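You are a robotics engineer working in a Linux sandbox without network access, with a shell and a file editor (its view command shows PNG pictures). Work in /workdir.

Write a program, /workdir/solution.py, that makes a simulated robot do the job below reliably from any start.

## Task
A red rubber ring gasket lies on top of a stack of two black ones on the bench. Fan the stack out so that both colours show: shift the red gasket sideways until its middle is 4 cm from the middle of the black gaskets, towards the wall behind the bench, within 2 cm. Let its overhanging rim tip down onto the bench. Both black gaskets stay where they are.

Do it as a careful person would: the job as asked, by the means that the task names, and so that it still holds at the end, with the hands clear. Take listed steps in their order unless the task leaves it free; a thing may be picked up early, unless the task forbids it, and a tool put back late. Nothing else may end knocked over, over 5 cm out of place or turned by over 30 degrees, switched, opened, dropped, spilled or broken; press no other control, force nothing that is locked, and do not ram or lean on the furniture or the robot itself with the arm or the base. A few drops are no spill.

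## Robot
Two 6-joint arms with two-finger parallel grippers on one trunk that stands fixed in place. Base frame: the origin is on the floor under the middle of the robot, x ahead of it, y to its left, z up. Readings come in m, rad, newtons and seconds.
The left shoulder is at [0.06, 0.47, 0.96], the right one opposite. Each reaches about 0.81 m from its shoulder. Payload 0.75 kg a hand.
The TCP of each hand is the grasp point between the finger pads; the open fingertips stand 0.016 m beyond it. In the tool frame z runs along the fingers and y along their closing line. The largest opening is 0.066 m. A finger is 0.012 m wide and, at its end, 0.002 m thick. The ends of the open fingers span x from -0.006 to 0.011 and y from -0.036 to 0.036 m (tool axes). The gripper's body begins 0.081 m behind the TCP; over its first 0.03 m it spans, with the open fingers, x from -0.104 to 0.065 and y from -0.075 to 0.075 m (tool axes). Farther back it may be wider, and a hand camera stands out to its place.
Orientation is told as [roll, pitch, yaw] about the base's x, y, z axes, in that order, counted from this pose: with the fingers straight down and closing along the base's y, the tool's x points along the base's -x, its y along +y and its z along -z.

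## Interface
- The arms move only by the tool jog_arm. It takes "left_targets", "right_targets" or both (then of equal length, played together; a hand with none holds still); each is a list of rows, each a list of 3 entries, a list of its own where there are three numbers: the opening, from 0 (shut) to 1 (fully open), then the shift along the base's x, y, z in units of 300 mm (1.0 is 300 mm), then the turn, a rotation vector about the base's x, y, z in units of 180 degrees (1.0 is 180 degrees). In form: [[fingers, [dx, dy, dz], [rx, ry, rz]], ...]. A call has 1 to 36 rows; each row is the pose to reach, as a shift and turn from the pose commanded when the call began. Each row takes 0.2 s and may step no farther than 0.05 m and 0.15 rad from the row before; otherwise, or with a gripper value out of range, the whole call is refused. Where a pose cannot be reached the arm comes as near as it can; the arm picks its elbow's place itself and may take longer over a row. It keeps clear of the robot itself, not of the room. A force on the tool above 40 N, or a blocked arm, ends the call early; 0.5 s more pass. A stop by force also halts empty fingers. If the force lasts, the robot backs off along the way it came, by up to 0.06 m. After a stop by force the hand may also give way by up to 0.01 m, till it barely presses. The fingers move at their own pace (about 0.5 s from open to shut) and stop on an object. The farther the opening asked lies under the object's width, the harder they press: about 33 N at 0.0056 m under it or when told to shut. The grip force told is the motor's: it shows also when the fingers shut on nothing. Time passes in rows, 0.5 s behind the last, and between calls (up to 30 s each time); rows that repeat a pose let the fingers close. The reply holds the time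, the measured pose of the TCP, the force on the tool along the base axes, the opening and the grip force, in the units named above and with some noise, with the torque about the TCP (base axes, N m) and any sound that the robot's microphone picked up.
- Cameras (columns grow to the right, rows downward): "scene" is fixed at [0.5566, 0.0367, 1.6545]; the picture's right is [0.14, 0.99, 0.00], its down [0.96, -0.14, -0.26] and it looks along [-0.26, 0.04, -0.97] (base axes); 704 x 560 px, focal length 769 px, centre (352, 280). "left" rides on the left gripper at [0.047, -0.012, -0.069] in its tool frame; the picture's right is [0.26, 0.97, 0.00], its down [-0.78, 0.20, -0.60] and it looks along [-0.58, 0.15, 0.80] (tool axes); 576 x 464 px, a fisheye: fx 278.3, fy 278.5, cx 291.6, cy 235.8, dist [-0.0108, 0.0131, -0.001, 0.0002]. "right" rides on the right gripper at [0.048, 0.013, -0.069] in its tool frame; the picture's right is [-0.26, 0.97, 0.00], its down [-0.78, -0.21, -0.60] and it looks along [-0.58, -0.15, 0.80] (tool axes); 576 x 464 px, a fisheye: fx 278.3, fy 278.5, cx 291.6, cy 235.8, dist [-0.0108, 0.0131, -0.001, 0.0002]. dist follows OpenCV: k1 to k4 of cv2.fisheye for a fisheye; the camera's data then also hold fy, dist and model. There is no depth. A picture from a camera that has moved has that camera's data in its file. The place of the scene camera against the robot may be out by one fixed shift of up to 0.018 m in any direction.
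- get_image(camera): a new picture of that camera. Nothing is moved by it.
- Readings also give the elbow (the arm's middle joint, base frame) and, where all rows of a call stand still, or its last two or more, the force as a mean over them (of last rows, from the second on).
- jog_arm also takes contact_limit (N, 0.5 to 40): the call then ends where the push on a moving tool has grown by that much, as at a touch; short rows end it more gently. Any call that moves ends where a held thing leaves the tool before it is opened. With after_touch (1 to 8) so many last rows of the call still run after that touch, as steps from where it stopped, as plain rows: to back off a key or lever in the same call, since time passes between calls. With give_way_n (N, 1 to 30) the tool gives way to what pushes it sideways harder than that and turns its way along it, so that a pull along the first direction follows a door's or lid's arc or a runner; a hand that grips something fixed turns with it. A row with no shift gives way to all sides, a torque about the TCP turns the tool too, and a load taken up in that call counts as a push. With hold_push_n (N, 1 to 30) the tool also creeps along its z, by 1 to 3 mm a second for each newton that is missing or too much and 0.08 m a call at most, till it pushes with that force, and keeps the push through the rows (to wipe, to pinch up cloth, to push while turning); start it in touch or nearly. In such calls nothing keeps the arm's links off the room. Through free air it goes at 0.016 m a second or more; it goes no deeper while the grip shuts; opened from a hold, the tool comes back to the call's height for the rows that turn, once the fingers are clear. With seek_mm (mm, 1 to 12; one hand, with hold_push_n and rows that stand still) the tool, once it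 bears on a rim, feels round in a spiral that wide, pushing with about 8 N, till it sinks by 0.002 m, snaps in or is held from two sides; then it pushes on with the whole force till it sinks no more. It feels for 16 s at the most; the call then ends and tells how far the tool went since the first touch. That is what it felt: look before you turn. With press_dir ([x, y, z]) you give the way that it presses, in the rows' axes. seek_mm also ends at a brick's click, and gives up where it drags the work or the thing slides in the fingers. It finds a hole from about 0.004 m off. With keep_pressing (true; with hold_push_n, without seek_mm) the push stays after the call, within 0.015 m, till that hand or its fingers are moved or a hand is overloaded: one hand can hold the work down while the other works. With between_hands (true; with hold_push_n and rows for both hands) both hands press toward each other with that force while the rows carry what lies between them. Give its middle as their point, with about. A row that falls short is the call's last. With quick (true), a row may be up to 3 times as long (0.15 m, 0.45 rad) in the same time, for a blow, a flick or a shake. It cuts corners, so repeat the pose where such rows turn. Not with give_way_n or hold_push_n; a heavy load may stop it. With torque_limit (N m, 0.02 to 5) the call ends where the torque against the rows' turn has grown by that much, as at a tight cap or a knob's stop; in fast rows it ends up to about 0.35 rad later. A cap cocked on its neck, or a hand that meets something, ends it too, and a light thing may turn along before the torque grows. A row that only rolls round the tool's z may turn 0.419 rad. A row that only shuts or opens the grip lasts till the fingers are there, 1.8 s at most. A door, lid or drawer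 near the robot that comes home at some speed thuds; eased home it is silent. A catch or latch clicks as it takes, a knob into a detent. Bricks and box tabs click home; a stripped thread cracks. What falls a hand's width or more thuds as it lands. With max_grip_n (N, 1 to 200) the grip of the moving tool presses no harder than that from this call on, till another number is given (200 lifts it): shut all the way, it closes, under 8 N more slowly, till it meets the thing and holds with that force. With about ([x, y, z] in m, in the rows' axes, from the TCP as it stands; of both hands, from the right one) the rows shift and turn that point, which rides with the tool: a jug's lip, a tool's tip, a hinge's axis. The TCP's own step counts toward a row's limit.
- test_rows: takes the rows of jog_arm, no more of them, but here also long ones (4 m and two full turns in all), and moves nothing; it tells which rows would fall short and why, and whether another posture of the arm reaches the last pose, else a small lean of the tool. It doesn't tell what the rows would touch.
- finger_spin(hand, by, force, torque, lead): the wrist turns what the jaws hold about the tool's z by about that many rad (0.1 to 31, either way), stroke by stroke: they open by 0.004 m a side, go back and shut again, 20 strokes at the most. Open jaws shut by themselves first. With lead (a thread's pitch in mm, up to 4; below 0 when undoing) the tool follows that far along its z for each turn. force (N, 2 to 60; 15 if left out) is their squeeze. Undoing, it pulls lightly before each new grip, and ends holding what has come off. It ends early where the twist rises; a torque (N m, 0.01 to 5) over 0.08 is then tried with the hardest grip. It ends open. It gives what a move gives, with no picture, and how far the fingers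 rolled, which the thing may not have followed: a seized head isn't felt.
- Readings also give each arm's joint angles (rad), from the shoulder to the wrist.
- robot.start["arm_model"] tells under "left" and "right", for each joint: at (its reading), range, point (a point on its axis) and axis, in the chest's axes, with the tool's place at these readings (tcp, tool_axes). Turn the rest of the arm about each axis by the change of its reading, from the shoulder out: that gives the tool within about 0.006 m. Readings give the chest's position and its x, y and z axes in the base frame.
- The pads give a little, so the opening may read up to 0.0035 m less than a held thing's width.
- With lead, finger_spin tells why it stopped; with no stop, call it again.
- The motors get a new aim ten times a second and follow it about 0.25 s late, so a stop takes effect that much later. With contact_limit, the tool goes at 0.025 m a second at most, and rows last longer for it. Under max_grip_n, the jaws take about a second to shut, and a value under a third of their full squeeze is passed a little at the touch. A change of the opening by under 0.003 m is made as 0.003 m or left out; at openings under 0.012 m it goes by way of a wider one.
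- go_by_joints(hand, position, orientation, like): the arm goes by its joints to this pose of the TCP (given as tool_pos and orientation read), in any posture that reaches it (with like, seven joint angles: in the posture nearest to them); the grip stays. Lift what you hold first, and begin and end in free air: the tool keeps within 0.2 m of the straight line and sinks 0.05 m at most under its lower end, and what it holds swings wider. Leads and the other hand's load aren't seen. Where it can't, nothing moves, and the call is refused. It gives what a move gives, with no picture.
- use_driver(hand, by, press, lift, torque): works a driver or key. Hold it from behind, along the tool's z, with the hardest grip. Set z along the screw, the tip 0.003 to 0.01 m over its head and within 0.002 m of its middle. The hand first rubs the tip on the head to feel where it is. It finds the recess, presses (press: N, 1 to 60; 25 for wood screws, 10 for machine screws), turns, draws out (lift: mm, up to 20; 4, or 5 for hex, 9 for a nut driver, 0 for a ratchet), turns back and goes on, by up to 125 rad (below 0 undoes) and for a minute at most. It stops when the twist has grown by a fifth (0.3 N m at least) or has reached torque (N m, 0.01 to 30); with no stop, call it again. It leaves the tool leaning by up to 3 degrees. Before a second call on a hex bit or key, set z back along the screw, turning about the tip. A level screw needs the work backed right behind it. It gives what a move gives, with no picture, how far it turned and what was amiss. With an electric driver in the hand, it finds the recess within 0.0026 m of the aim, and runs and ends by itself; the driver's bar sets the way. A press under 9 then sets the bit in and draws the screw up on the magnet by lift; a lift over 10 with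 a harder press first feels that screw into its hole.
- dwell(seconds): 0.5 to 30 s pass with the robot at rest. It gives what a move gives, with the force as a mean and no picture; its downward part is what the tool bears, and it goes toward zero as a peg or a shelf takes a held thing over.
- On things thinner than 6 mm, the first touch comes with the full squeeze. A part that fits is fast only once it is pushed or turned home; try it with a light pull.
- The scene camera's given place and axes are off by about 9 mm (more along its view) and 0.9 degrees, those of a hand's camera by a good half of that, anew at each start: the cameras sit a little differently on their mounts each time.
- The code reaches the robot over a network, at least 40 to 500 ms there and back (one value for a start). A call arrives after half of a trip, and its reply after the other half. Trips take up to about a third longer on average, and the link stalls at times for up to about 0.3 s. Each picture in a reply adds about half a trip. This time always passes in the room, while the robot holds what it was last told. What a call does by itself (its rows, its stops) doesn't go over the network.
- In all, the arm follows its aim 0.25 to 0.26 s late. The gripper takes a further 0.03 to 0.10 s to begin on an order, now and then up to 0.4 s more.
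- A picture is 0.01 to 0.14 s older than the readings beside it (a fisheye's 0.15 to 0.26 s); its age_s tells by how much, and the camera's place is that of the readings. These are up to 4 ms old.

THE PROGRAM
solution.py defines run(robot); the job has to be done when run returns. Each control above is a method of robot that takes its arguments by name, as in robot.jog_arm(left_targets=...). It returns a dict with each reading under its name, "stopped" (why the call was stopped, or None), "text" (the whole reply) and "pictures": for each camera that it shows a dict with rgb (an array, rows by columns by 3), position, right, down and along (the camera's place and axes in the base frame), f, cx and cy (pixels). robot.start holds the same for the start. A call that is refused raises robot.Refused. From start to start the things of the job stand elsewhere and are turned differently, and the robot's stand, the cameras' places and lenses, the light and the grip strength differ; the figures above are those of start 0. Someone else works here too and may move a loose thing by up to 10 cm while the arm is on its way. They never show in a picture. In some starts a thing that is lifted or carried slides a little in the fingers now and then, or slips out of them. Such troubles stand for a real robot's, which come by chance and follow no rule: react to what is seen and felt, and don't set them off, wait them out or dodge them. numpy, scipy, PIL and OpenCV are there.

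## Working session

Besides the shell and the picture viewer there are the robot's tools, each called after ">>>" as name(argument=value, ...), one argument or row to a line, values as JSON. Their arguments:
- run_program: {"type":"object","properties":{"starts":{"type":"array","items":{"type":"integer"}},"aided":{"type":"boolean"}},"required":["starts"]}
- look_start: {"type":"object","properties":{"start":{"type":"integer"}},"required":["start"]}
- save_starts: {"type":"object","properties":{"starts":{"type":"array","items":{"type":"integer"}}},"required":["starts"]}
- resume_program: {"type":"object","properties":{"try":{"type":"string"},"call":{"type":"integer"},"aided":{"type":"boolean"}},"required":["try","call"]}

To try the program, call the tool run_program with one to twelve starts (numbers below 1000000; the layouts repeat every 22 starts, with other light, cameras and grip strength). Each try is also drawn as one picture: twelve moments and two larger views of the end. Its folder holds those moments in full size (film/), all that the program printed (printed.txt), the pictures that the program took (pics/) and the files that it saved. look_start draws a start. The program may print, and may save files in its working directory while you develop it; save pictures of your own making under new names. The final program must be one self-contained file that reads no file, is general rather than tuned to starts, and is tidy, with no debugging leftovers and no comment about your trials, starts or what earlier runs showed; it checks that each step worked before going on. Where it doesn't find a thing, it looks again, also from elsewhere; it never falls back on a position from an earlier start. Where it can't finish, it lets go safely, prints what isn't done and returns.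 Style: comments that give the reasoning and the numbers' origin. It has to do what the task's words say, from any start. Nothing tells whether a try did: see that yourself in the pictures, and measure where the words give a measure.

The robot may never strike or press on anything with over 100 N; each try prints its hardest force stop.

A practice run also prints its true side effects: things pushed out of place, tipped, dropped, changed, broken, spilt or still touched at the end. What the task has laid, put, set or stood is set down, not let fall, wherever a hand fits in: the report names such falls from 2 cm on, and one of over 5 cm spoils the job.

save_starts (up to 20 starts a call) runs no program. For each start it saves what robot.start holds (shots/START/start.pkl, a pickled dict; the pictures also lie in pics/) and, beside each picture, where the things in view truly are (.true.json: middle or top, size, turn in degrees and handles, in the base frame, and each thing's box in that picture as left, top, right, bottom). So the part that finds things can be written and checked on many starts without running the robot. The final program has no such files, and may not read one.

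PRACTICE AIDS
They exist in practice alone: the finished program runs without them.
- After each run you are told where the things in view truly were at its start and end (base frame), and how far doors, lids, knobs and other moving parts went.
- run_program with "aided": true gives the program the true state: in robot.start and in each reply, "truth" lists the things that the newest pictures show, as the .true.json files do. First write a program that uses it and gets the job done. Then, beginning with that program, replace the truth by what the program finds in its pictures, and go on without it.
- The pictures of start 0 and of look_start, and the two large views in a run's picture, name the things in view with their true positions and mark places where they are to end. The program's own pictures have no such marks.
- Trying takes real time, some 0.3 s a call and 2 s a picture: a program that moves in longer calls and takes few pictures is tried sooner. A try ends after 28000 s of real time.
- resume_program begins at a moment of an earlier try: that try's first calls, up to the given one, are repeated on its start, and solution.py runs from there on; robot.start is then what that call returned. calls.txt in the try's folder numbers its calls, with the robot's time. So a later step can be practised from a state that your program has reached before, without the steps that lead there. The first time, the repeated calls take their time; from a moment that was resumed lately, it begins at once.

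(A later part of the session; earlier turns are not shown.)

View /workdir/runs/003_start0/film.png

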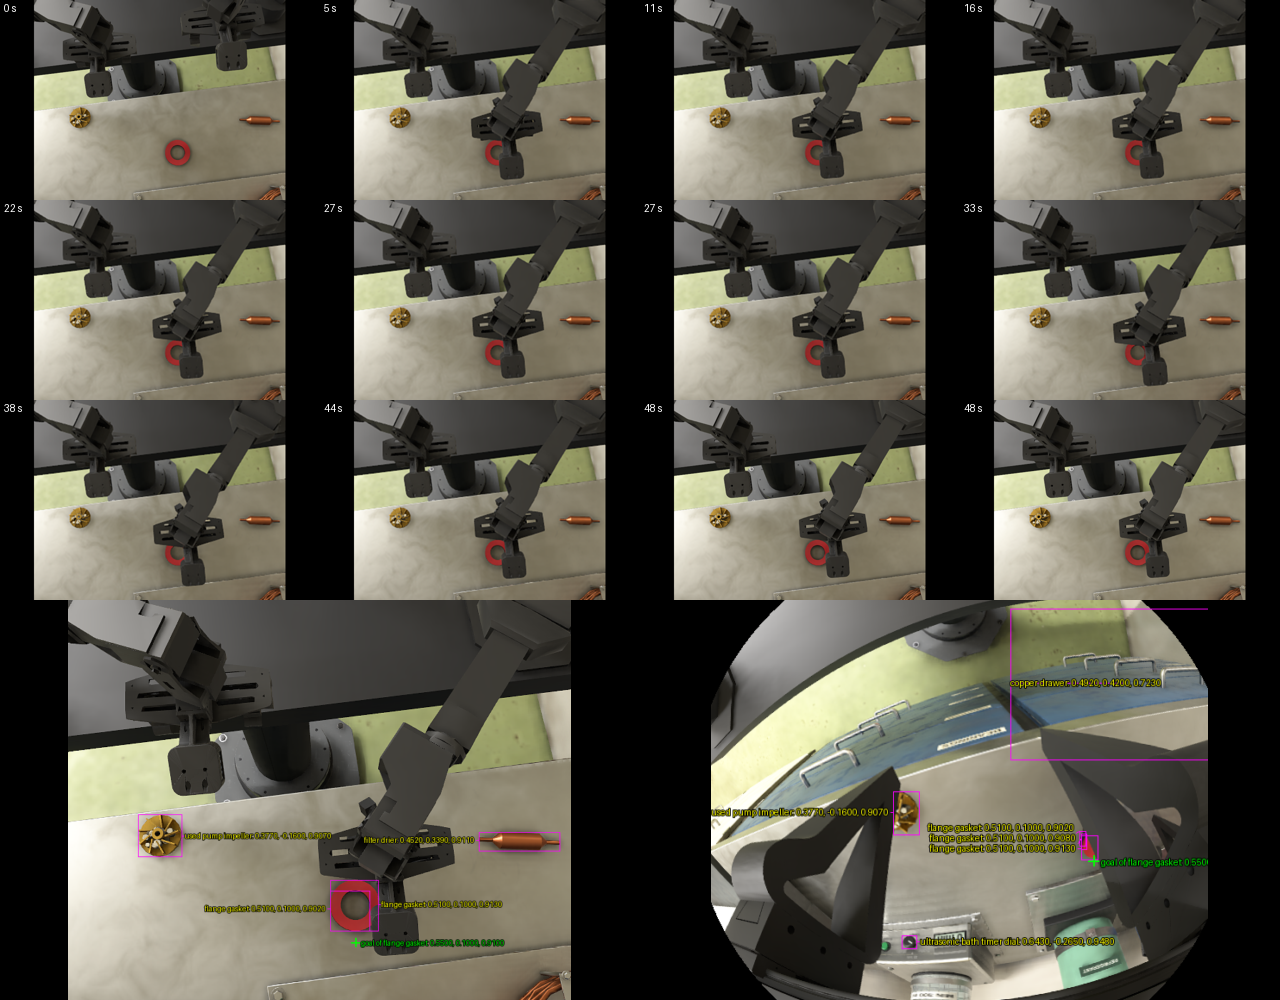

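```bash
cd /workdir; cat > kin.py <<'EOF'
import numpy as np
from scipy.spatial.transform import Rotation as Rot
R0=np.diag([-1.,1,-1])
class Kin:
    def __init__(s,start,hand):
        m=start['arm_model'][hand]
        s.idx=[0,1,3,4,5,6]
        s.at=np.array(m['at'])[s.idx]; s.pt=np.array(m['point'])[s.idx]+start['chest position']
        s.ax=np.array(m['axis'])[s.idx]; s.ax/=np.linalg.norm(s.ax,axis=1)[:,None]
        s.tcp=np.array(m['tcp'])+start['chest position']; s.R=Rot.from_matrix(np.array(m['tool_axes']).T).as_matrix()
    def fk(s,q):
        p=s.tcp.copy();R=s.R.copy()
        for j in range(5,-1,-1):
            T=Rot.from_rotvec(s.ax[j]*(q[j]-s.at[j])).as_matrix()
            p=s.pt[j]+T@(p-s.pt[j]);R=T@R
        return p,R
    def jac(s,q):
        p,R=s.fk(q);J=np.zeros((6,6))
        for j in range(6):
            d=np.zeros(6);d[j]=1e-5
            p2,R2=s.fk(q+d);J[:3,j]=(p2-p)/1e-5;J[3:,j]=Rot.from_matrix(R2@R.T).as_rotvec()/1e-5
        return J
    def ik(s,p,R,q):
        q=np.array(q,float)
        for i in range(60):
            p1,R1=s.fk(q);e=np.r_[p-p1,Rot.from_matrix(R@R1.T).as_rotvec()]
            if np.abs(e).max()<1e-7:break
            J=s.jac(q);d=np.linalg.solve(J.T@J+1e-6*np.eye(6),J.T@e);q+=d*min(1,0.2/np.abs(d).max())
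        return q
EOF
python3 -c "
import pickle,numpy as np
from kin import *
np.set_printoptions(precision=4,suppress=True,linewidth=200)
st=pickle.load(open('shots/0/start.pkl','rb'));K=Kin(st,'left')
L=pickle.load(open('runs/003_start0/log.pkl','rb'))
for tag,c,r in L:
    if 'left_joint angles' in r:
        q=np.array(r['left_joint angles'])[K.idx];p,R=K.fk(q)
        print(tag,q,(p-r['left_tool_pos'])*1000,r['left_tool_pos'],r['left_moment'])
print(L[0][2].keys())
"

```

```text
above [ 0.719  0.848  0.25  -0.002  2.056  0.716] [-0.075   0.145  -0.1935] [0.4585, 0.122, 1.0507] [-0.18, -0.4, 0.08]
dwell [ 0.719  0.85   0.244 -0.002  2.056  0.716] [ 0.0447 -0.2223 -0.1631] [0.4588, 0.122, 1.0512] [-0.17, -0.35, 0.11]
down [ 0.717  0.702  0.752 -0.002  1.726  0.714] [ 0.2146  0.4567 -0.1156] [0.4593, 0.1222, 0.9859] [0.25, 0.08, 0.01]
g0.7 [ 0.717  0.695  0.775 -0.002  1.714  0.714] [-0.1045  0.4204 -0.3867] [0.4584, 0.1233, 0.9831] [0.26, 0.35, 0.01]
g0.4 [ 0.717  0.693  0.778 -0.002  1.712  0.714] [-0.0216  0.3227 -0.2183] [0.4582, 0.1235, 0.9831] [0.23, 0.29, 0.0]
g0 [ 0.717  0.691  0.778 -0.002  1.712  0.714] [0.0428 0.2537 0.3373] [0.4581, 0.1236, 0.9836] [-0.21, -0.13, -0.01]
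g0.45 [0.717 0.691 0.775 0.    1.717 0.714] [ 0.2119 -0.0212 -0.3518] [0.4573, 0.1239, 0.9852] [-0.15, -0.45, 0.01]
z- [0.717 0.691 0.773 0.    1.719 0.714] [ 0.0641  0.1204 -0.1551] [0.4574, 0.1238, 0.9856] [0.27, 0.16, 0.0]
z- [0.716 0.691 0.773 0.    1.712 0.714] [ 0.3648  0.2007 -0.1076] [0.4585, 0.1232, 0.9855] [0.33, 0.28, 0.05]
z- [0.716 0.691 0.784 0.    1.703 0.712] [-0.0846  0.1436 -0.5774] [0.4589, 0.1233, 0.9827] [0.36, 0.21, 0.06]
z- [0.716 0.691 0.792 0.    1.695 0.712] [ 0.0815  0.2992 -0.1678] [0.4589, 0.123, 0.9799] [0.36, 0.24, 0.01]
z- [0.716 0.691 0.792 0.    1.693 0.712] [ 0.2828  0.1371 -0.0819] [0.459, 0.1229, 0.9798] [0.35, 0.25, 0.02]
z- [0.716 0.691 0.796 0.    1.688 0.712] [-0.0889  0.3385 -0.4844] [0.4596, 0.1225, 0.979] [0.32, 0.26, 0.01]
z- [0.716 0.691 0.808 0.    1.679 0.712] [-0.3297  0.1481 -0.3536] [0.4596, 0.1229, 0.9753] [0.36, 0.2, 0.05]
z- [0.716 0.691 0.82  0.    1.669 0.712] [-0.3523  0.1549 -0.5318] [0.4595, 0.123, 0.9719] [0.33, 0.26, 0.05]
z+ [0.716 0.689 0.822 0.    1.669 0.712] [-0.6443  0.4089  0.042 ] [0.4595, 0.123, 0.9718] [-0.11, -0.27, 0.02]
z+ [0.716 0.689 0.82  0.    1.672 0.712] [ 0.0775 -0.2361  0.1487] [0.4586, 0.1238, 0.9723] [-0.24, -0.37, 0.01]
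z+ [0.716 0.688 0.805 0.    1.686 0.712] [-0.0202  0.0487 -0.0406] [0.4586, 0.1236, 0.9775] [-0.22, -0.33, 0.02]
z+ [0.716 0.688 0.801 0.    1.691 0.712] [-0.243  -0.0574 -0.1366] [0.4586, 0.1239, 0.9788] [-0.21, -0.38, 0.04]
z+ [0.716 0.688 0.799 0.    1.695 0.712] [-0.3818  0.0372 -0.023 ] [0.4584, 0.1241, 0.9793] [-0.22, -0.33, 0.03]
z+ [0.716 0.688 0.791 0.    1.703 0.712] [-0.3406 -0.1247 -0.7317] [0.4582, 0.1244, 0.9824] [-0.21, -0.37, 0.05]
z+ [0.716 0.688 0.78  0.    1.712 0.712] [-0.1813  0.0237 -0.8622] [0.4581, 0.1242, 0.9858] [-0.25, -0.37, -0.02]
z+ [0.716 0.686 0.759 0.    1.724 0.712] [-0.211  -0.1466 -0.0048] [0.4589, 0.1237, 0.9922] [-0.22, -0.35, 0.05]
x+ [0.71  0.686 0.742 0.    1.731 0.709] [ 0.5593  0.7945 -0.5937] [0.4612, 0.1243, 0.9978] [-0.22, -0.35, 0.06]
x+ [0.709 0.696 0.717 0.    1.742 0.707] [ 0.3665  0.1562 -0.2262] [0.4633, 0.124, 0.9995] [-0.22, -0.34, 0.04]
x+ [0.705 0.707 0.698 0.    1.751 0.702] [-0.0002  0.4931 -0.3842] [0.4662, 0.1243, 0.9994] [-0.24, -0.4, 0.06]
x+ [0.7   0.723 0.668 0.    1.765 0.698] [0.265  0.76   0.0881] [0.4694, 0.1246, 0.9992] [-0.24, -0.36, 0.02]
x+ [0.698 0.738 0.641 0.    1.777 0.695] [ 0.2566  0.7355 -0.0407] [0.4717, 0.1241, 0.9992] [-0.23, -0.34, 0.02]
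x+ [0.696 0.756 0.609 0.    1.792 0.693] [ 0.2393  0.7457 -0.0748] [0.4741, 0.1235, 0.9989] [-0.19, -0.34, 0.05]
x+ [0.691 0.777 0.569 0.002 1.808 0.689] [0.3701 0.1759 0.0166] [0.4778, 0.1239, 0.9991] [-0.21, -0.29, 0.06]
x+ [0.689 0.796 0.534 0.002 1.826 0.686] [-0.3102 -0.2791 -0.2404] [0.4805, 0.1241, 0.9992] [-0.24, -0.32, 0.04]
x- [0.688 0.799 0.546 0.002 1.82  0.686] [ 0.4377  0.1036 -0.0549] [0.4799, 0.1243, 0.9939] [0.3, 0.28, -0.01]
x- [0.691 0.798 0.593 0.002 1.798 0.688] [ 0.0174 -0.2683 -0.3494] [0.4776, 0.1248, 0.9811] [0.25, 0.31, -0.03]
x- [0.693 0.782 0.62  0.002 1.785 0.689] [-0.0075  0.1024 -0.3384] [0.4756, 0.1247, 0.9819] [0.25, 0.27, -0.04]
x- [0.696 0.764 0.653 0.002 1.77  0.693] [ 0.4151  0.5924 -0.0432] [0.4723, 0.1245, 0.9817] [0.26, 0.29, -0.06]
x- [0.7   0.752 0.675 0.002 1.759 0.695] [-0.2012 -0.203   0.274 ] [0.4704, 0.1246, 0.9814] [0.23, 0.32, -0.05]
x- [0.703 0.73  0.714 0.002 1.742 0.7  ] [ 0.442   0.4001 -0.0591] [0.4662, 0.1249, 0.9821] [0.26, 0.3, -0.03]
x- [0.707 0.719 0.737 0.002 1.731 0.703] [ 0.087   0.1475 -0.6473] [0.4638, 0.1247, 0.9818] [0.14, 0.16, -0.01]
x- [0.712 0.705 0.759 0.002 1.723 0.709] [-0.2403 -0.1186 -0.2582] [0.4606, 0.1245, 0.9824] [0.27, 0.34, -0.05]
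y+ [0.712 0.689 0.785 0.002 1.71  0.709] [ 0.0193 -0.3039  0.342 ] [0.4587, 0.1261, 0.9826] [0.27, 0.29, -0.02]
y+ [0.709 0.681 0.803 0.002 1.703 0.707] [-0.0773  0.1183 -0.7327] [0.4584, 0.1281, 0.9826] [0.27, 0.32, 0.01]
y+ [0.703 0.67  0.82  0.002 1.695 0.702] [ 0.4345  0.3587 -0.27  ] [0.4587, 0.1313, 0.9829] [0.25, 0.31, 0.04]
y+ [0.7   0.66  0.84  0.002 1.688 0.696] [-0.3608  0.2807 -0.7158] [0.4587, 0.1341, 0.9827] [0.28, 0.32, 0.06]
y+ [0.695 0.648 0.859 0.002 1.679 0.691] [-0.2324 -0.5185 -0.5725] [0.4588, 0.1381, 0.9832] [0.27, 0.3, 0.02]
down [0.695 0.641 0.937 0.002 1.607 0.691] [-0.4145 -0.7186 -0.4783] [0.4585, 0.1387, 0.9634] [0.22, 0.28, 0.04]
dict_keys(['stopped', 'text', 'time', 'left_tool_pos', 'left_orientation', 'left_force', 'left_moment', 'left_gripper_width', 'left_grasp_force', 'left_joint angles', 'left_elbow', 'left hand out of reach, approached as far as the arm can', 'right_tool_pos', 'right_orientation', 'right_force', 'right_moment', 'right_gripper_width', 'right_grasp_force', 'right_joint angles', 'right_elbow', "left joints allow a turn about the tool's z of", 'chest position', 'chest axes', 'truth', 'pictures'])
```

```bash
cd /workdir; python3 -c "
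import cv2,numpy as np
ims=[cv2.imread(f'runs/003_start0/pics/{n:03d}_left.png') for n in (2,7,9,12,14,59)]
cv2.imwrite('m3.png',np.vstack([np.hstack(ims[:3]),np.hstack(ims[3:])]))
"
```

```text
(no output)
```

View /workdir/m3.png

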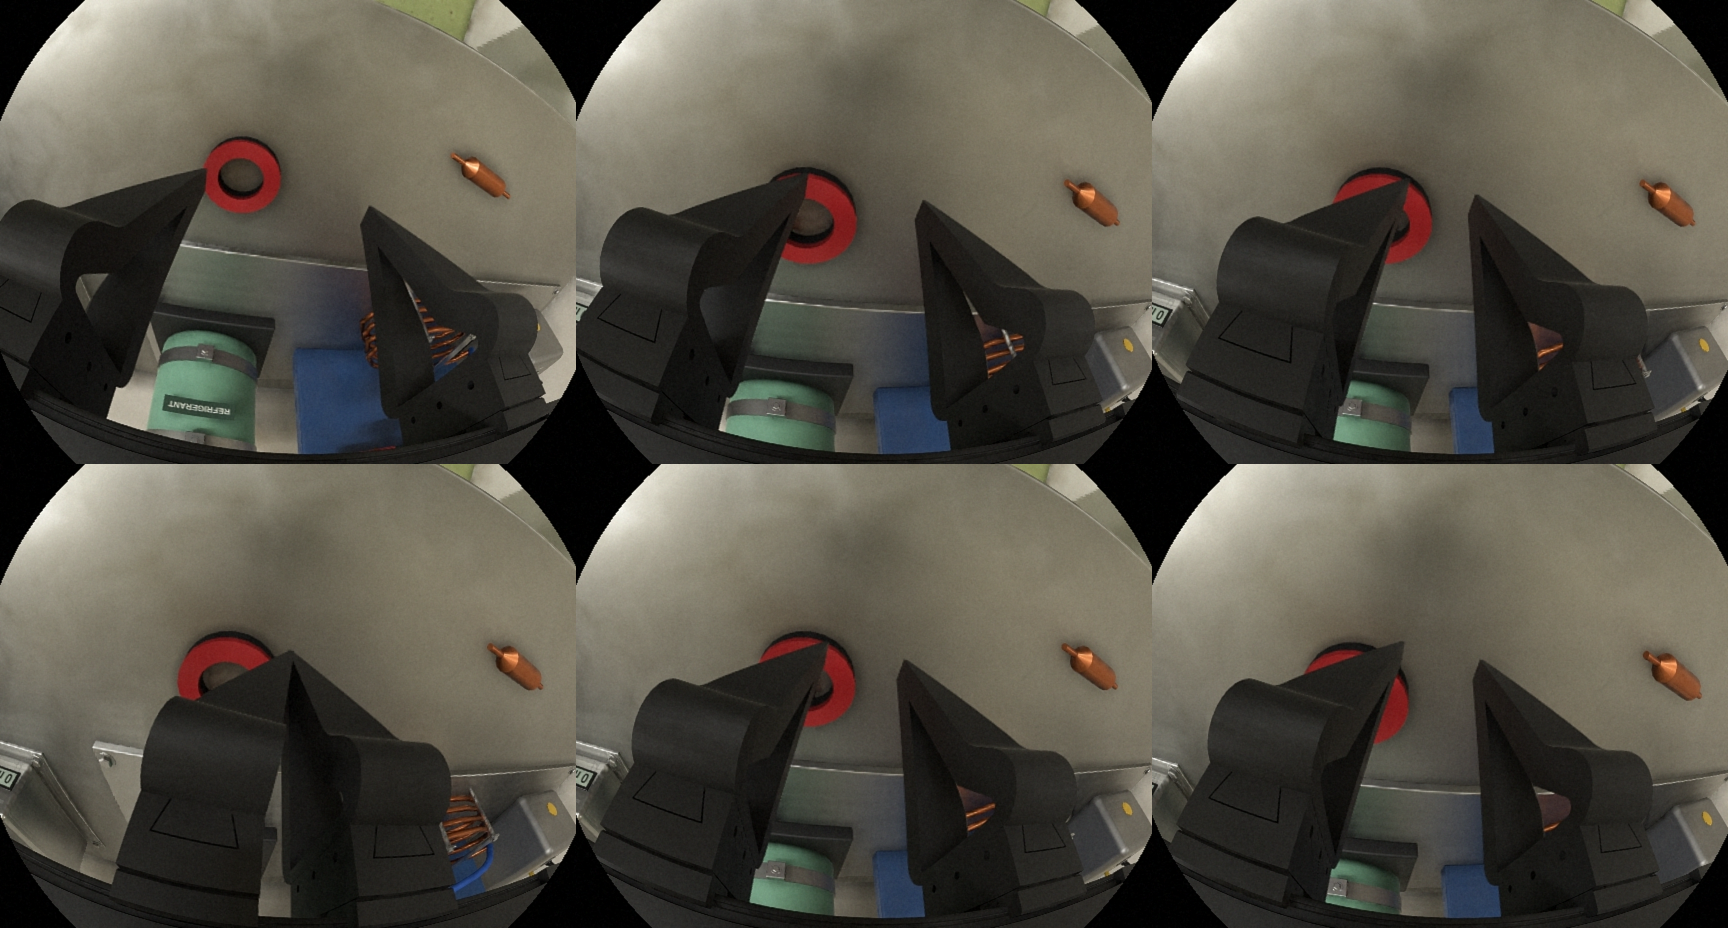

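```bash
cd /workdir; cp kin.py head.py; cat >> head.py <<'EOF'
import pickle
np.set_printoptions(precision=4,suppress=True,linewidth=200)
class Arm:
    def __init__(s,robot):
        s.robot=robot; st=robot.start; s.K=Kin(st,'left'); s.log=[]
        s.qc=np.array(st['left_joint angles'])[s.K.idx]; s.q=s.qc.copy(); s.g=1.0
        s.p=np.array(st['left_tool_pos']); s.R=R0.copy()
        s.qc=s.K.ik(s.p,s.R,s.qc)
    def rec(s,tag,r):
        if 'left_joint angles' in r:
            s.q=np.array(r['left_joint angles'])[s.K.idx]
            print(tag,r['time'],'dq',(s.q-s.qc)*1000,'pos',r['left_tool_pos'],'F',r['left_force'],r['left_gripper_width'],r['stopped'],[k for k in r if 'reach' in k])
        s.log.append((tag,s.qc.copy(),s.q.copy(),r))
    def img(s,tag='img',cam='left'):
        r=s.robot.get_image(camera=cam); s.rec(tag,r); return r
    def go(s,tag,p,R,g=None,step=0.03,hold=0,n=None,**k):
        if g is not None: s.g=g
        d=p-s.p; w=Rot.from_matrix(R@s.R.T).as_rotvec()
        n=n or max(1,int(np.ceil(max(np.linalg.norm(d)/step,np.linalg.norm(w)/0.1))))
        rows=[[s.g,list(d*(i+1)/n/0.3),list(w*(i+1)/n/np.pi)] for i in range(n)]
        rows+=[rows[-1]]*hold
        r=s.robot.jog_arm(left_targets=rows,**k)
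        s.p,s.R=p.copy(),R.copy(); s.qc=s.K.ik(p,R,s.qc)
        s.rec(tag,r); return r
    def goq(s,tag,q,**k):
        return s.go(tag,*s.K.fk(q),**k)
def lean(az,tilt):
    return Rot.from_euler('yz',[-tilt,az]).as_matrix()@R0
EOF
cp head.py solution.py; cat >> solution.py <<'EOF'
def run(robot):
    A=Arm(robot); s=robot.start
    red=[t for t in s['truth'] if t['name']=='flange gasket']
    c=np.array(max(red,key=lambda t:t['centre'][2])['centre'])
    az=np.arctan2(c[1]-0.47,c[0]-0.06); R=lean(az,np.radians(28)); print(R)
    rad=np.array([np.cos(az),np.sin(az),0])
    A.go('above',c+[0,0,0.12],R); A.img()
    A.go('down',c+[0,0,0.06]+0.02*rad,R,hold=2); A.img()
    for g in (0.7,0.4,0.2,0.0,0.4,1.0):
        A.go('g',A.p,A.R,g=g,hold=2); A.img('g%g'%g)
    q0=A.qc.copy()
    for j,st in ((0,.003),(1,.004),(2,.005),(4,.005)):
        for sg,n in ((-1,7),(1,14),(-1,7)):
            for i in range(n):
                q=A.qc.copy(); q[j]+=sg*st; A.goq('j%d%+d'%(j,sg),q)
            A.img('j%d'%j)
    for i in range(20):
        A.go('z-',A.p+[0,0,-0.001],A.R)
    A.img()
    pickle.dump(A.log,open('log.pkl','wb'))
EOF
```

```text
(no output)
```

>>> run_program(
  starts=[0],
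  aided=true,
)

```text
start 0: the program ran to its end; ended at 142 s after 161 calls; force stops 0; side effects: none; picture: runs/004_start0/film.png
truly, at the start (base frame, m): flange gasket middle [0.51, 0.1, 0.913], turned 90.0 degrees; refrigeration bench top [0.448, 0.04, 0.9], turned -90.0 degrees; used pump impeller middle [0.377, -0.16, 0.907], turned 165.0 degrees; filter drier middle [0.452, 0.339, 0.911], turned -100.0 degrees; flange gasket middle [0.51, 0.1, 0.908], turned 90.0 degrees; flange gasket middle [0.51, 0.1, 0.902], turned 90.0 degrees; refrigerant valve middle [0.71, 0.269, 1.1], turned to -0.0 degrees (shut 0.0, open 90.0); ultrasonic bath timer dial middle [0.643, -0.265, 0.948], turned to -0.0 degrees (shut 0.0, open 120.0)
truly, at the end (base frame, m): flange gasket middle [0.51, 0.1, 0.913], turned 90.0 degrees; refrigeration bench top [0.448, 0.04, 0.9], turned -90.0 degrees; flange gasket middle [0.51, 0.1, 0.908], turned 90.0 degrees; flange gasket middle [0.51, 0.1, 0.902], turned 90.0 degrees; used pump impeller middle [0.377, -0.16, 0.907], turned 165.0 degrees; filter drier middle [0.452, 0.339, 0.911], turned -100.0 degrees; ultrasonic bath timer dial middle [0.643, -0.265, 0.948], turned to -0.0 degrees (shut 0.0, open 120.0); copper drawer middle [0.492, 0.42, 0.723], slid to 0.0 (shut 0.0, open 0.368); ultrasonic bath start button middle [0.654, -0.33, 0.95], slid to -0.0 (shut 0.0, open 0.003); ultrasonic bath lid middle [0.778, -0.25, 1.073], turned -90.0 degrees
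truly, parts that move: refrigerant valve turns from 0 (shut) to 90 (open) degrees: -0 at the start, -0 to -0 on the way, -0 at the end; ultrasonic bath timer dial turns from 0 (shut) to 120 (open) degrees: -0 at the start, -0 to -0 on the way, -0 at the end; vacuum valve turns from 0 (shut) to 90 (open) degrees: -0 at the start, -0 to -0 on the way, -0 at the end; copper drawer slides from 0 (shut) to 368 (open) mm: 0 at the start, 0 to 0 on the way, 0 at the end; ultrasonic bath start button slides from 0 (shut) to 3 (open) mm: -0 at the start, -0 to -0 on the way, -0 at the end
]
z- 124.5 dq [-0.6678 13.4317  2.6215  5.2973 11.0711 -6.7722] pos [0.5234, 0.0885, 0.9624] F [7.5, -5.1, 2.5] 0.0661 None []
z- 125.4 dq [-0.6678 12.9745  0.0485  5.2978 13.1013 -6.7733] pos [0.5235, 0.0884, 0.9624] F [4.3, -2.5, 2.5] 0.0661 None []
z- 126.3 dq [-0.6678 12.5058  2.4941  5.2983 10.1243 -6.7744] pos [0.5235, 0.0886, 0.9609] F [11.7, -9.4, 4.8] 0.0661 None []
z- 127.2 dq [-0.6678 12.0258  1.9582  5.2988 12.1401 -6.7755] pos [0.5235, 0.0887, 0.9604] F [12.8, -9.6, 4.7] 0.0661 None []
z- 128.1 dq [-0.6678 11.5346  2.4408  5.2993  9.1489 -6.7766] pos [0.5234, 0.0887, 0.9593] F [11.3, -10.0, 4.8] 0.0661 None []
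z- 129.0 dq [-0.6678 11.0321  3.9416  5.2998 11.1506 -6.7777] pos [0.5233, 0.0886, 0.9583] F [12.2, -10.0, 5.2] 0.0661 None []
z- 130.0 dq [-0.6678 10.5184  2.4605  5.3003 12.1453 -6.7788] pos [0.5234, 0.0886, 0.9582] F [6.6, -6.5, 3.8] 0.0661 None []
z- 130.9 dq [-0.6678  9.9936 -0.0025  5.3008 13.1331 -6.7799] pos [0.5235, 0.0885, 0.9581] F [3.3, -2.8, 3.2] 0.0661 None []
z- 131.8 dq [-0.6678  9.4578 -2.4476  5.3014 13.114  -6.7809] pos [0.5238, 0.0883, 0.9581] F [4.5, -3.2, 4.7] 0.0661 None []
z- 132.7 dq [-0.6678  8.911   2.1251  5.3019 10.0881 -6.782 ] pos [0.5236, 0.0887, 0.9564] F [10.2, -8.3, 5.4] 0.0661 None []
z- 133.6 dq [-0.6678  8.3533  3.7155  5.3024 10.0554 -6.7831] pos [0.5236, 0.0885, 0.9552] F [5.5, -4.4, 4.1] 0.0661 None []
z- 134.5 dq [-0.6678  7.7847  1.3235  5.303  13.016  -6.7842] pos [0.5236, 0.0886, 0.9551] F [1.3, -0.4, 2.1] 0.0661 None []
z- 135.4 dq [-0.6678  7.2054 -1.0509  5.3035 11.9698 -6.7854] pos [0.524, 0.0883, 0.9552] F [3.0, -2.4, 4.3] 0.0661 None []
z- 136.3 dq [-0.6678  6.6152 -1.408   5.3041 11.917  -6.7865] pos [0.524, 0.0882, 0.955] F [8.1, -6.0, 5.0] 0.0661 None []
z- 137.2 dq [-0.6678  6.0145 -3.7479  5.3046 14.8576 -6.7876] pos [0.5239, 0.0883, 0.9547] F [5.2, -3.9, 4.9] 0.0661 None []
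z- 138.1 dq [-0.6678  5.403  -5.0705  5.3052 13.7916 -6.7887] pos [0.524, 0.088, 0.9543] F [7.8, -5.4, 5.9] 0.0661 None []
z- 139.1 dq [-0.6678  4.781  -5.376   5.3057 15.7192 -6.7898] pos [0.5239, 0.088, 0.9539] F [5.9, -4.6, 5.5] 0.0661 None []
z- 140.0 dq [-0.6678  5.1485 -3.6645  5.3063 14.6402 -6.7909] pos [0.524, 0.088, 0.9525] F [0.5, -0.7, 3.4] 0.0661 None []
z- 140.9 dq [-0.6678  4.5056 -5.9361  5.3069 14.5548 -6.792 ] pos [0.5243, 0.0878, 0.9524] F [4.3, -4.7, 5.5] 0.0661 None []
z- 141.8 dq [-0.6678  3.8522 -3.1909  5.3075 13.463  -6.7931] pos [0.5241, 0.088, 0.9509] F [7.3, -5.2, 6.1] 0.0661 None []
```

```bash
cd /workdir; head -16 runs/004_start0/printed.txt; python3 -c "
import pickle,numpy as np,cv2
L=pickle.load(open('runs/004_start0/log.pkl','rb'))
np.set_printoptions(precision=1,suppress=True,linewidth=200)
for j in (0,1,2,4):
    S=[(qc,q) for t,qc,q,r in L if t[:2]=='j%d'%j and len(t)>2]
    print(j,'cmd',np.array([a[j]-S[0][0][j] for a,b in S])*1000)
    print(j,'q  ',np.array([b[j]-S[0][0][j] for a,b in S])*1000)
    print(j,'err',np.array([b[j]-a[j] for a,b in S])*1000)
    print('  others range',np.ptp(np.array([b for a,b in S]),axis=0)*1000)
ims=[r['pictures']['left']['rgb'][:,:,::-1] for t,qc,q,r in L if r.get('pictures')]
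ims=[ims[i] for i in (0,1,3,5,8,-1)]
cv2.imwrite('m3.png',np.vstack([np.hstack(ims[:3]),np.hstack(ims[3:])]))
try:
    import matplotlib; print('mpl')
except Exception as e: print(e)
"
```

```text
[[-0.682   0.6351  0.3626]
 [ 0.5608  0.7724 -0.2982]
 [-0.4695 -0.     -0.8829]]
above 2.5 dq [ 4.3122  0.1829  3.8655  0.2893 20.0758  7.2522] pos [0.5052, 0.101, 1.0291] F [-17.0, 12.7, -6.4] 0.0661 None []
down 4.5 dq [ 2.3322 -4.1228  0.2135  2.2968 12.0335  2.2289] pos [0.5228, 0.0873, 0.9744] F [3.2, -3.6, 7.8] 0.0661 None []
g 6.3 dq [ 0.3322 -4.1228  3.2135  3.2968 12.0335  0.2289] pos [0.5227, 0.088, 0.9729] F [3.7, -4.5, 7.0] 0.046 None []
g 8.1 dq [ 0.3322 -2.1228  5.2135  3.2968  5.0335  0.2289] pos [0.5232, 0.0876, 0.9722] F [4.5, -3.6, 5.6] 0.0258 None []
g 9.9 dq [ 0.3322 -2.1228  7.2135  5.2968  5.0335 -1.7711] pos [0.523, 0.0875, 0.9717] F [-5.4, 3.3, 1.1] 0.0129 None []
g 11.7 dq [ 0.3322 -2.1228 12.2135  5.2968 -1.9665 -1.7711] pos [0.5233, 0.0878, 0.9697] F [6.5, -4.7, 5.0] 0.0 None []
g 13.5 dq [-0.6678 -2.1228 13.2135  5.2968 -1.9665 -1.7711] pos [0.5229, 0.0877, 0.969] F [5.2, -5.5, 5.5] 0.0258 None []
g 15.3 dq [-0.6678 -0.1228 13.2135  5.2968 -1.9665 -1.7711] pos [0.5228, 0.0878, 0.9685] F [2.5, -1.6, 3.6] 0.0661 None []
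j0-1 16.5 dq [ 0.3322 -0.1228 13.2135  5.2968 -1.9665 -4.7711] pos [0.5239, 0.0893, 0.9684] F [-5.8, 3.3, 0.6] 0.0661 None []
j0-1 17.4 dq [ 1.3322 -0.1228 13.2135  5.2968 -1.9665 -6.7711] pos [0.5245, 0.0903, 0.9683] F [-1.2, 0.3, 1.6] 0.0661 None []
j0-1 18.3 dq [ 1.3322 -0.1228 15.2135  3.2968 -1.9665 -4.7711] pos [0.5259, 0.0917, 0.9681] F [-7.0, 5.3, -1.5] 0.0661 None []
j0-1 19.4 dq [ 0.3322 -0.1228 13.2135  3.2968  0.0335 -4.7711] pos [0.5272, 0.0937, 0.9681] F [-15.6, 12.4, -4.9] 0.0661 None []
j0-1 20.3 dq [ 0.3322 -0.1228 13.2135  3.2968  0.0335 -6.7711] pos [0.5282, 0.0949, 0.9682] F [-9.0, 6.9, -2.2] 0.0661 None []
0 cmd [  0.  -3.  -6.  -9. -12. -15. -18. -15. -12.  -9.  -6.  -3.   0.   3.   6.   9.  12.  15.  18.  21.  24.  21.  18.  15.  12.   9.   6.   3.]
0 q   [  0.3  -1.7  -4.7  -8.7 -11.7 -13.7 -17.7 -17.7 -15.7 -13.7 -10.7  -6.7  -3.7   2.3   2.3   3.3   7.3   9.3  14.3  17.3  21.3  21.3  17.3  14.3  10.3   9.3   5.3   2.3]
0 err [ 0.3  1.3  1.3  0.3  0.3  1.3  0.3 -2.7 -3.7 -4.7 -4.7 -3.7 -3.7 -0.7 -3.7 -5.7 -4.7 -5.7 -3.7 -3.7 -2.7  0.3 -0.7 -0.7 -1.7  0.3 -0.7 -0.7]
  others range [39.  3.  5. 10. 12. 12.]
1 cmd [  0.  -4.  -8. -12. -16. -20. -24. -20. -16. -12.  -8.  -4.  -0.   4.   8.  12.  16.  20.  24.  28.  32.  28.  24.  20.  16.  12.   8.   4.]
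1 q   [ 6.9  6.9  6.9  6.9  6.9  6.9  4.9  4.9  4.9  4.9  4.9  3.9  3.9  4.9  4.9  8.9  8.9 15.9 17.9 18.9 24.9 25.9 25.9 25.9 25.9 25.9 25.9 25.9]
1 err [ 6.9 10.9 14.9 18.9 22.9 26.9 28.9 24.9 20.9 16.9 12.9  7.9  3.9  0.9 -3.1 -3.1 -7.1 -4.1 -6.1 -9.1 -7.1 -2.1  1.9  5.9  9.9 13.9 17.9 21.9]
  others range [ 2. 22.  9.  7. 12.  2.]
2 cmd [  0.  -5. -10. -15. -20. -25. -30. -25. -20. -15. -10.  -5.   0.   5.  10.  15.  20.  25.  30.  35.  40.  35.  30.  25.  20.  15.  10.   5.]
2 q   [ 13.2  12.2   5.2  -1.8  -3.8 -10.8 -17.8 -17.8 -17.8 -14.8 -10.8  -5.8  -0.8  12.2  22.2  24.2  25.2  31.2  38.2  43.2  43.2  43.2  39.2  38.2  34.2  31.2  29.2  18.2]
2 err [13.2 17.2 15.2 13.2 16.2 14.2 12.2  7.2  2.2  0.2 -0.8 -0.8 -0.8  7.2 12.2  9.2  5.2  6.2  8.2  8.2  3.2  8.2  9.2 13.2 14.2 16.2 19.2 13.2]
  others range [ 2.  5. 61.  5.  8.  0.]
4 cmd [  0.  -5. -10. -15. -20. -25. -30. -25. -20. -15. -10.  -5.  -0.   5.  10.  15.  20.  25.  30.  35.  40.  35.  30.  25.  20.  15.  10.   5.]
4 q   [  5.   3.   5.  -8.  -9.  -9. -23. -20.  -6.  -9. -11.   6.   6.   6.   6.   6.  24.  26.  26.  41.  41.  41.  36.  36.  36.  29.  26.  17.]
4 err [ 5.  8. 15.  7. 11. 16.  7.  5. 14.  6. -1. 11.  6.  1. -4. -9.  4.  1. -4.  6.  1.  6.  6. 11. 16. 14. 16. 12.]
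  others range [ 2.  3. 12.  4. 64.  4.]
No module named 'matplotlib'
```

View /workdir/m3.png

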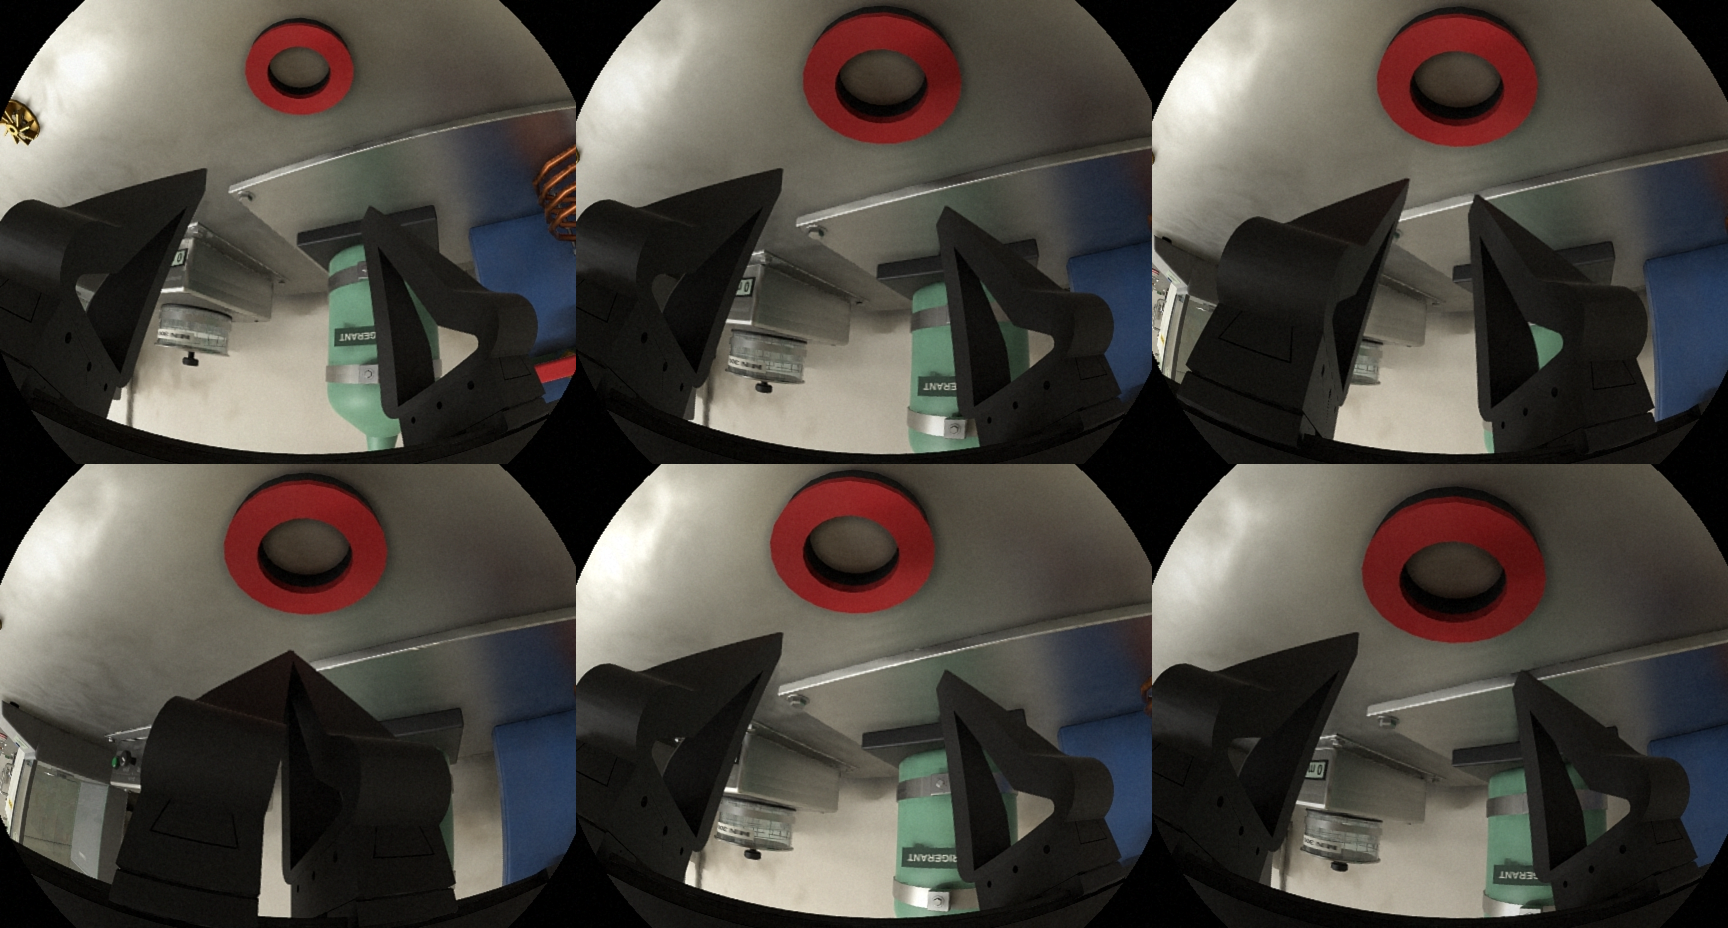

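```bash
cd /workdir; cp head.py solution.py; cat >> solution.py <<'EOF'
def run(robot):
    A=Arm(robot); s=robot.start
    red=[t for t in s['truth'] if t['name']=='flange gasket']
    c=np.array(max(red,key=lambda t:t['centre'][2])['centre'])
    az=np.arctan2(c[1]-0.47,c[0]-0.06); R=lean(az,np.radians(28))
    A.go('above',c+[0,0,0.12],R)
    A.go('down',c+[0,0,0.06],R,hold=2)
    for i in range(8): A.rec('dwell',robot.dwell(seconds=0.5))
    for i in range(4): A.rec('dwell5',robot.dwell(seconds=5))
    for i in range(8): A.go('zero',A.p,A.R)
    for i in range(4): A.go('zero20',A.p,A.R,hold=20)
    for g in (0.5,0,0.5,0,0.5): A.go('grip',A.p,A.R,g=g,hold=2)
    A.go('up',A.p+[0,0,0.02],R)
    for i in range(8): A.go('zero',A.p,A.R)
    for i in range(4): A.rec('dwell5',robot.dwell(seconds=5))
    A.go('slowdown',A.p+[0,0,-0.02],R,n=20)
    for i in range(8): A.go('zero',A.p,A.R)
    for i in range(15): A.go('z-',A.p+[0,0,-0.001],A.R,n=3,hold=3)
    for i in range(4): A.rec('dwell5',robot.dwell(seconds=5))
    for i in range(15): A.go('z+',A.p+[0,0,0.001],A.R,n=3,hold=3)
    pickle.dump(A.log,open('log.pkl','wb'))
EOF
```

```text
(no output)
```

>>> run_program(
  starts=[0],
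  aided=true,
)

```text
start 0: the program ran to its end; ended at 195 s after 87 calls; force stops 0; side effects: none; picture: runs/005_start0/film.png
truly, at the start (base frame, m): flange gasket middle [0.51, 0.1, 0.913], turned 90.0 degrees; refrigeration bench top [0.448, 0.04, 0.9], turned -90.0 degrees; used pump impeller middle [0.377, -0.16, 0.907], turned 165.0 degrees; filter drier middle [0.452, 0.339, 0.911], turned -100.0 degrees; flange gasket middle [0.51, 0.1, 0.908], turned 90.0 degrees; flange gasket middle [0.51, 0.1, 0.902], turned 90.0 degrees; refrigerant valve middle [0.71, 0.269, 1.1], turned to -0.0 degrees (shut 0.0, open 90.0); ultrasonic bath timer dial middle [0.643, -0.265, 0.948], turned to -0.0 degrees (shut 0.0, open 120.0)
truly, at the end (base frame, m): flange gasket middle [0.51, 0.1, 0.913], turned 90.0 degrees; refrigeration bench top [0.448, 0.04, 0.9], turned -90.0 degrees; flange gasket middle [0.51, 0.1, 0.908], turned 90.0 degrees; flange gasket middle [0.51, 0.1, 0.902], turned 90.0 degrees; used pump impeller middle [0.377, -0.16, 0.907], turned 165.0 degrees; filter drier middle [0.452, 0.339, 0.911], turned -100.0 degrees; refrigerant valve middle [0.71, 0.269, 1.1], turned to -0.0 degrees (shut 0.0, open 90.0); ultrasonic bath timer dial middle [0.643, -0.265, 0.948], turned to -0.0 degrees (shut 0.0, open 120.0); copper drawer middle [0.492, 0.42, 0.723], slid to 0.0 (shut 0.0, open 0.368); vacuum valve middle [0.71, 0.45, 1.122], turned to -0.0 degrees (shut 0.0, open 90.0)
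truly, parts that move: refrigerant valve turns from 0 (shut) to 90 (open) degrees: -0 at the start, -0 to -0 on the way, -0 at the end; ultrasonic bath timer dial turns from 0 (shut) to 120 (open) degrees: -0 at the start, -0 to -0 on the way, -0 at the end; vacuum valve turns from 0 (shut) to 90 (open) degrees: -0 at the start, -0 to -0 on the way, -0 at the end; copper drawer slides from 0 (shut) to 368 (open) mm: 0 at the start, 0 to 0 on the way, 0 at the end
  6.465   2.3275  8.0563 -2.8334] pos [0.5079, 0.1015, 0.9567] F [5.3, -5.2, 5.3] 0.0331 None []
dwell5 148.8 dq [-0.6878 -2.3971  7.465   2.3275  8.0563 -2.8334] pos [0.5075, 0.1019, 0.9553] F [-6.6, 4.4, 0.6] 0.0331 None []
dwell5 154.5 dq [-0.6878 -0.3971  7.465   2.3275  8.0563 -2.8334] pos [0.5076, 0.1018, 0.955] F [-4.6, 3.4, 1.4] 0.0331 None []
dwell5 160.2 dq [-0.6878  0.6029  6.465   2.3275  8.0563 -2.8334] pos [0.5078, 0.1018, 0.9545] F [-3.6, 2.8, 0.5] 0.0331 None []
dwell5 165.9 dq [-0.6878  0.6029  6.465   3.3275  8.0563 -2.8334] pos [0.5078, 0.1018, 0.9541] F [-2.4, 2.5, 0.6] 0.0331 None []
z+ 167.8 dq [-0.6878  1.3483  8.6269  3.3268  5.1489 -2.8322] pos [0.5078, 0.1019, 0.9539] F [0.5, -0.5, 1.2] 0.0331 None []
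z+ 169.7 dq [-0.6878  4.0841 10.8037  3.3262  3.2364 -2.831 ] pos [0.5077, 0.1019, 0.9539] F [-8.5, 7.1, -2.2] 0.0331 None []
z+ 171.7 dq [-0.6878  4.8101 10.9954  3.3255  2.3188 -2.8298] pos [0.5075, 0.1021, 0.9539] F [-6.3, 4.9, -1.5] 0.0331 None []
z+ 173.6 dq [-0.6878  5.5263 13.2021  3.3249  3.3959 -2.8286] pos [0.5074, 0.1022, 0.954] F [-7.8, 6.7, -2.5] 0.0331 None []
z+ 175.4 dq [-0.6878  6.2327 13.4238  3.3242  3.4678 -2.8273] pos [0.507, 0.1022, 0.9542] F [-8.0, 6.1, -3.3] 0.0331 None []
z+ 177.3 dq [-0.6878  6.9292 13.6606  3.3235  0.5344 -2.8261] pos [0.5072, 0.1021, 0.9545] F [-6.5, 5.5, -2.7] 0.0331 None []
z+ 179.2 dq [-0.6878  7.6158 15.9126  3.3229  1.5958 -2.8249] pos [0.5069, 0.1023, 0.9547] F [-9.3, 6.9, -4.8] 0.0331 None []
z+ 181.2 dq [-0.6878  8.2925 15.1799  3.3223  5.6518 -2.8237] pos [0.5067, 0.1024, 0.9557] F [-11.0, 8.4, -5.6] 0.0331 None []
z+ 183.1 dq [-0.6878  8.9592 12.4625  3.3216  5.7025 -2.8225] pos [0.5068, 0.1025, 0.9567] F [-10.2, 9.7, -5.4] 0.0331 None []
z+ 185.0 dq [-0.6878  9.6159 12.7604  3.321   2.7479 -2.8213] pos [0.5072, 0.1023, 0.9573] F [-8.3, 7.5, -5.1] 0.0331 None []
z+ 187.0 dq [-0.6878 10.2624 13.0739  3.3204  4.7879 -2.8201] pos [0.5069, 0.1024, 0.9576] F [-9.7, 8.4, -5.4] 0.0331 None []
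z+ 188.9 dq [-0.6878 10.8989 12.4029  3.3197  5.8224 -2.8189] pos [0.5072, 0.1021, 0.9589] F [-11.8, 9.2, -5.8] 0.0331 None []
z+ 190.8 dq [-0.6878 11.5253 12.7474  3.3191  4.8515 -2.8177] pos [0.5072, 0.1019, 0.9595] F [-7.5, 6.7, -5.2] 0.0331 None []
z+ 192.7 dq [-0.6878 12.1414 13.1077  3.3185  2.8751 -2.8165] pos [0.5073, 0.1018, 0.96] F [-4.2, 1.7, -3.8] 0.0331 None []
z+ 194.7 dq [-0.6878 12.7473 13.4837  3.3179  5.8932 -2.8154] pos [0.5069, 0.1024, 0.9602] F [-5.4, 5.3, -4.9] 0.0331 None []
```

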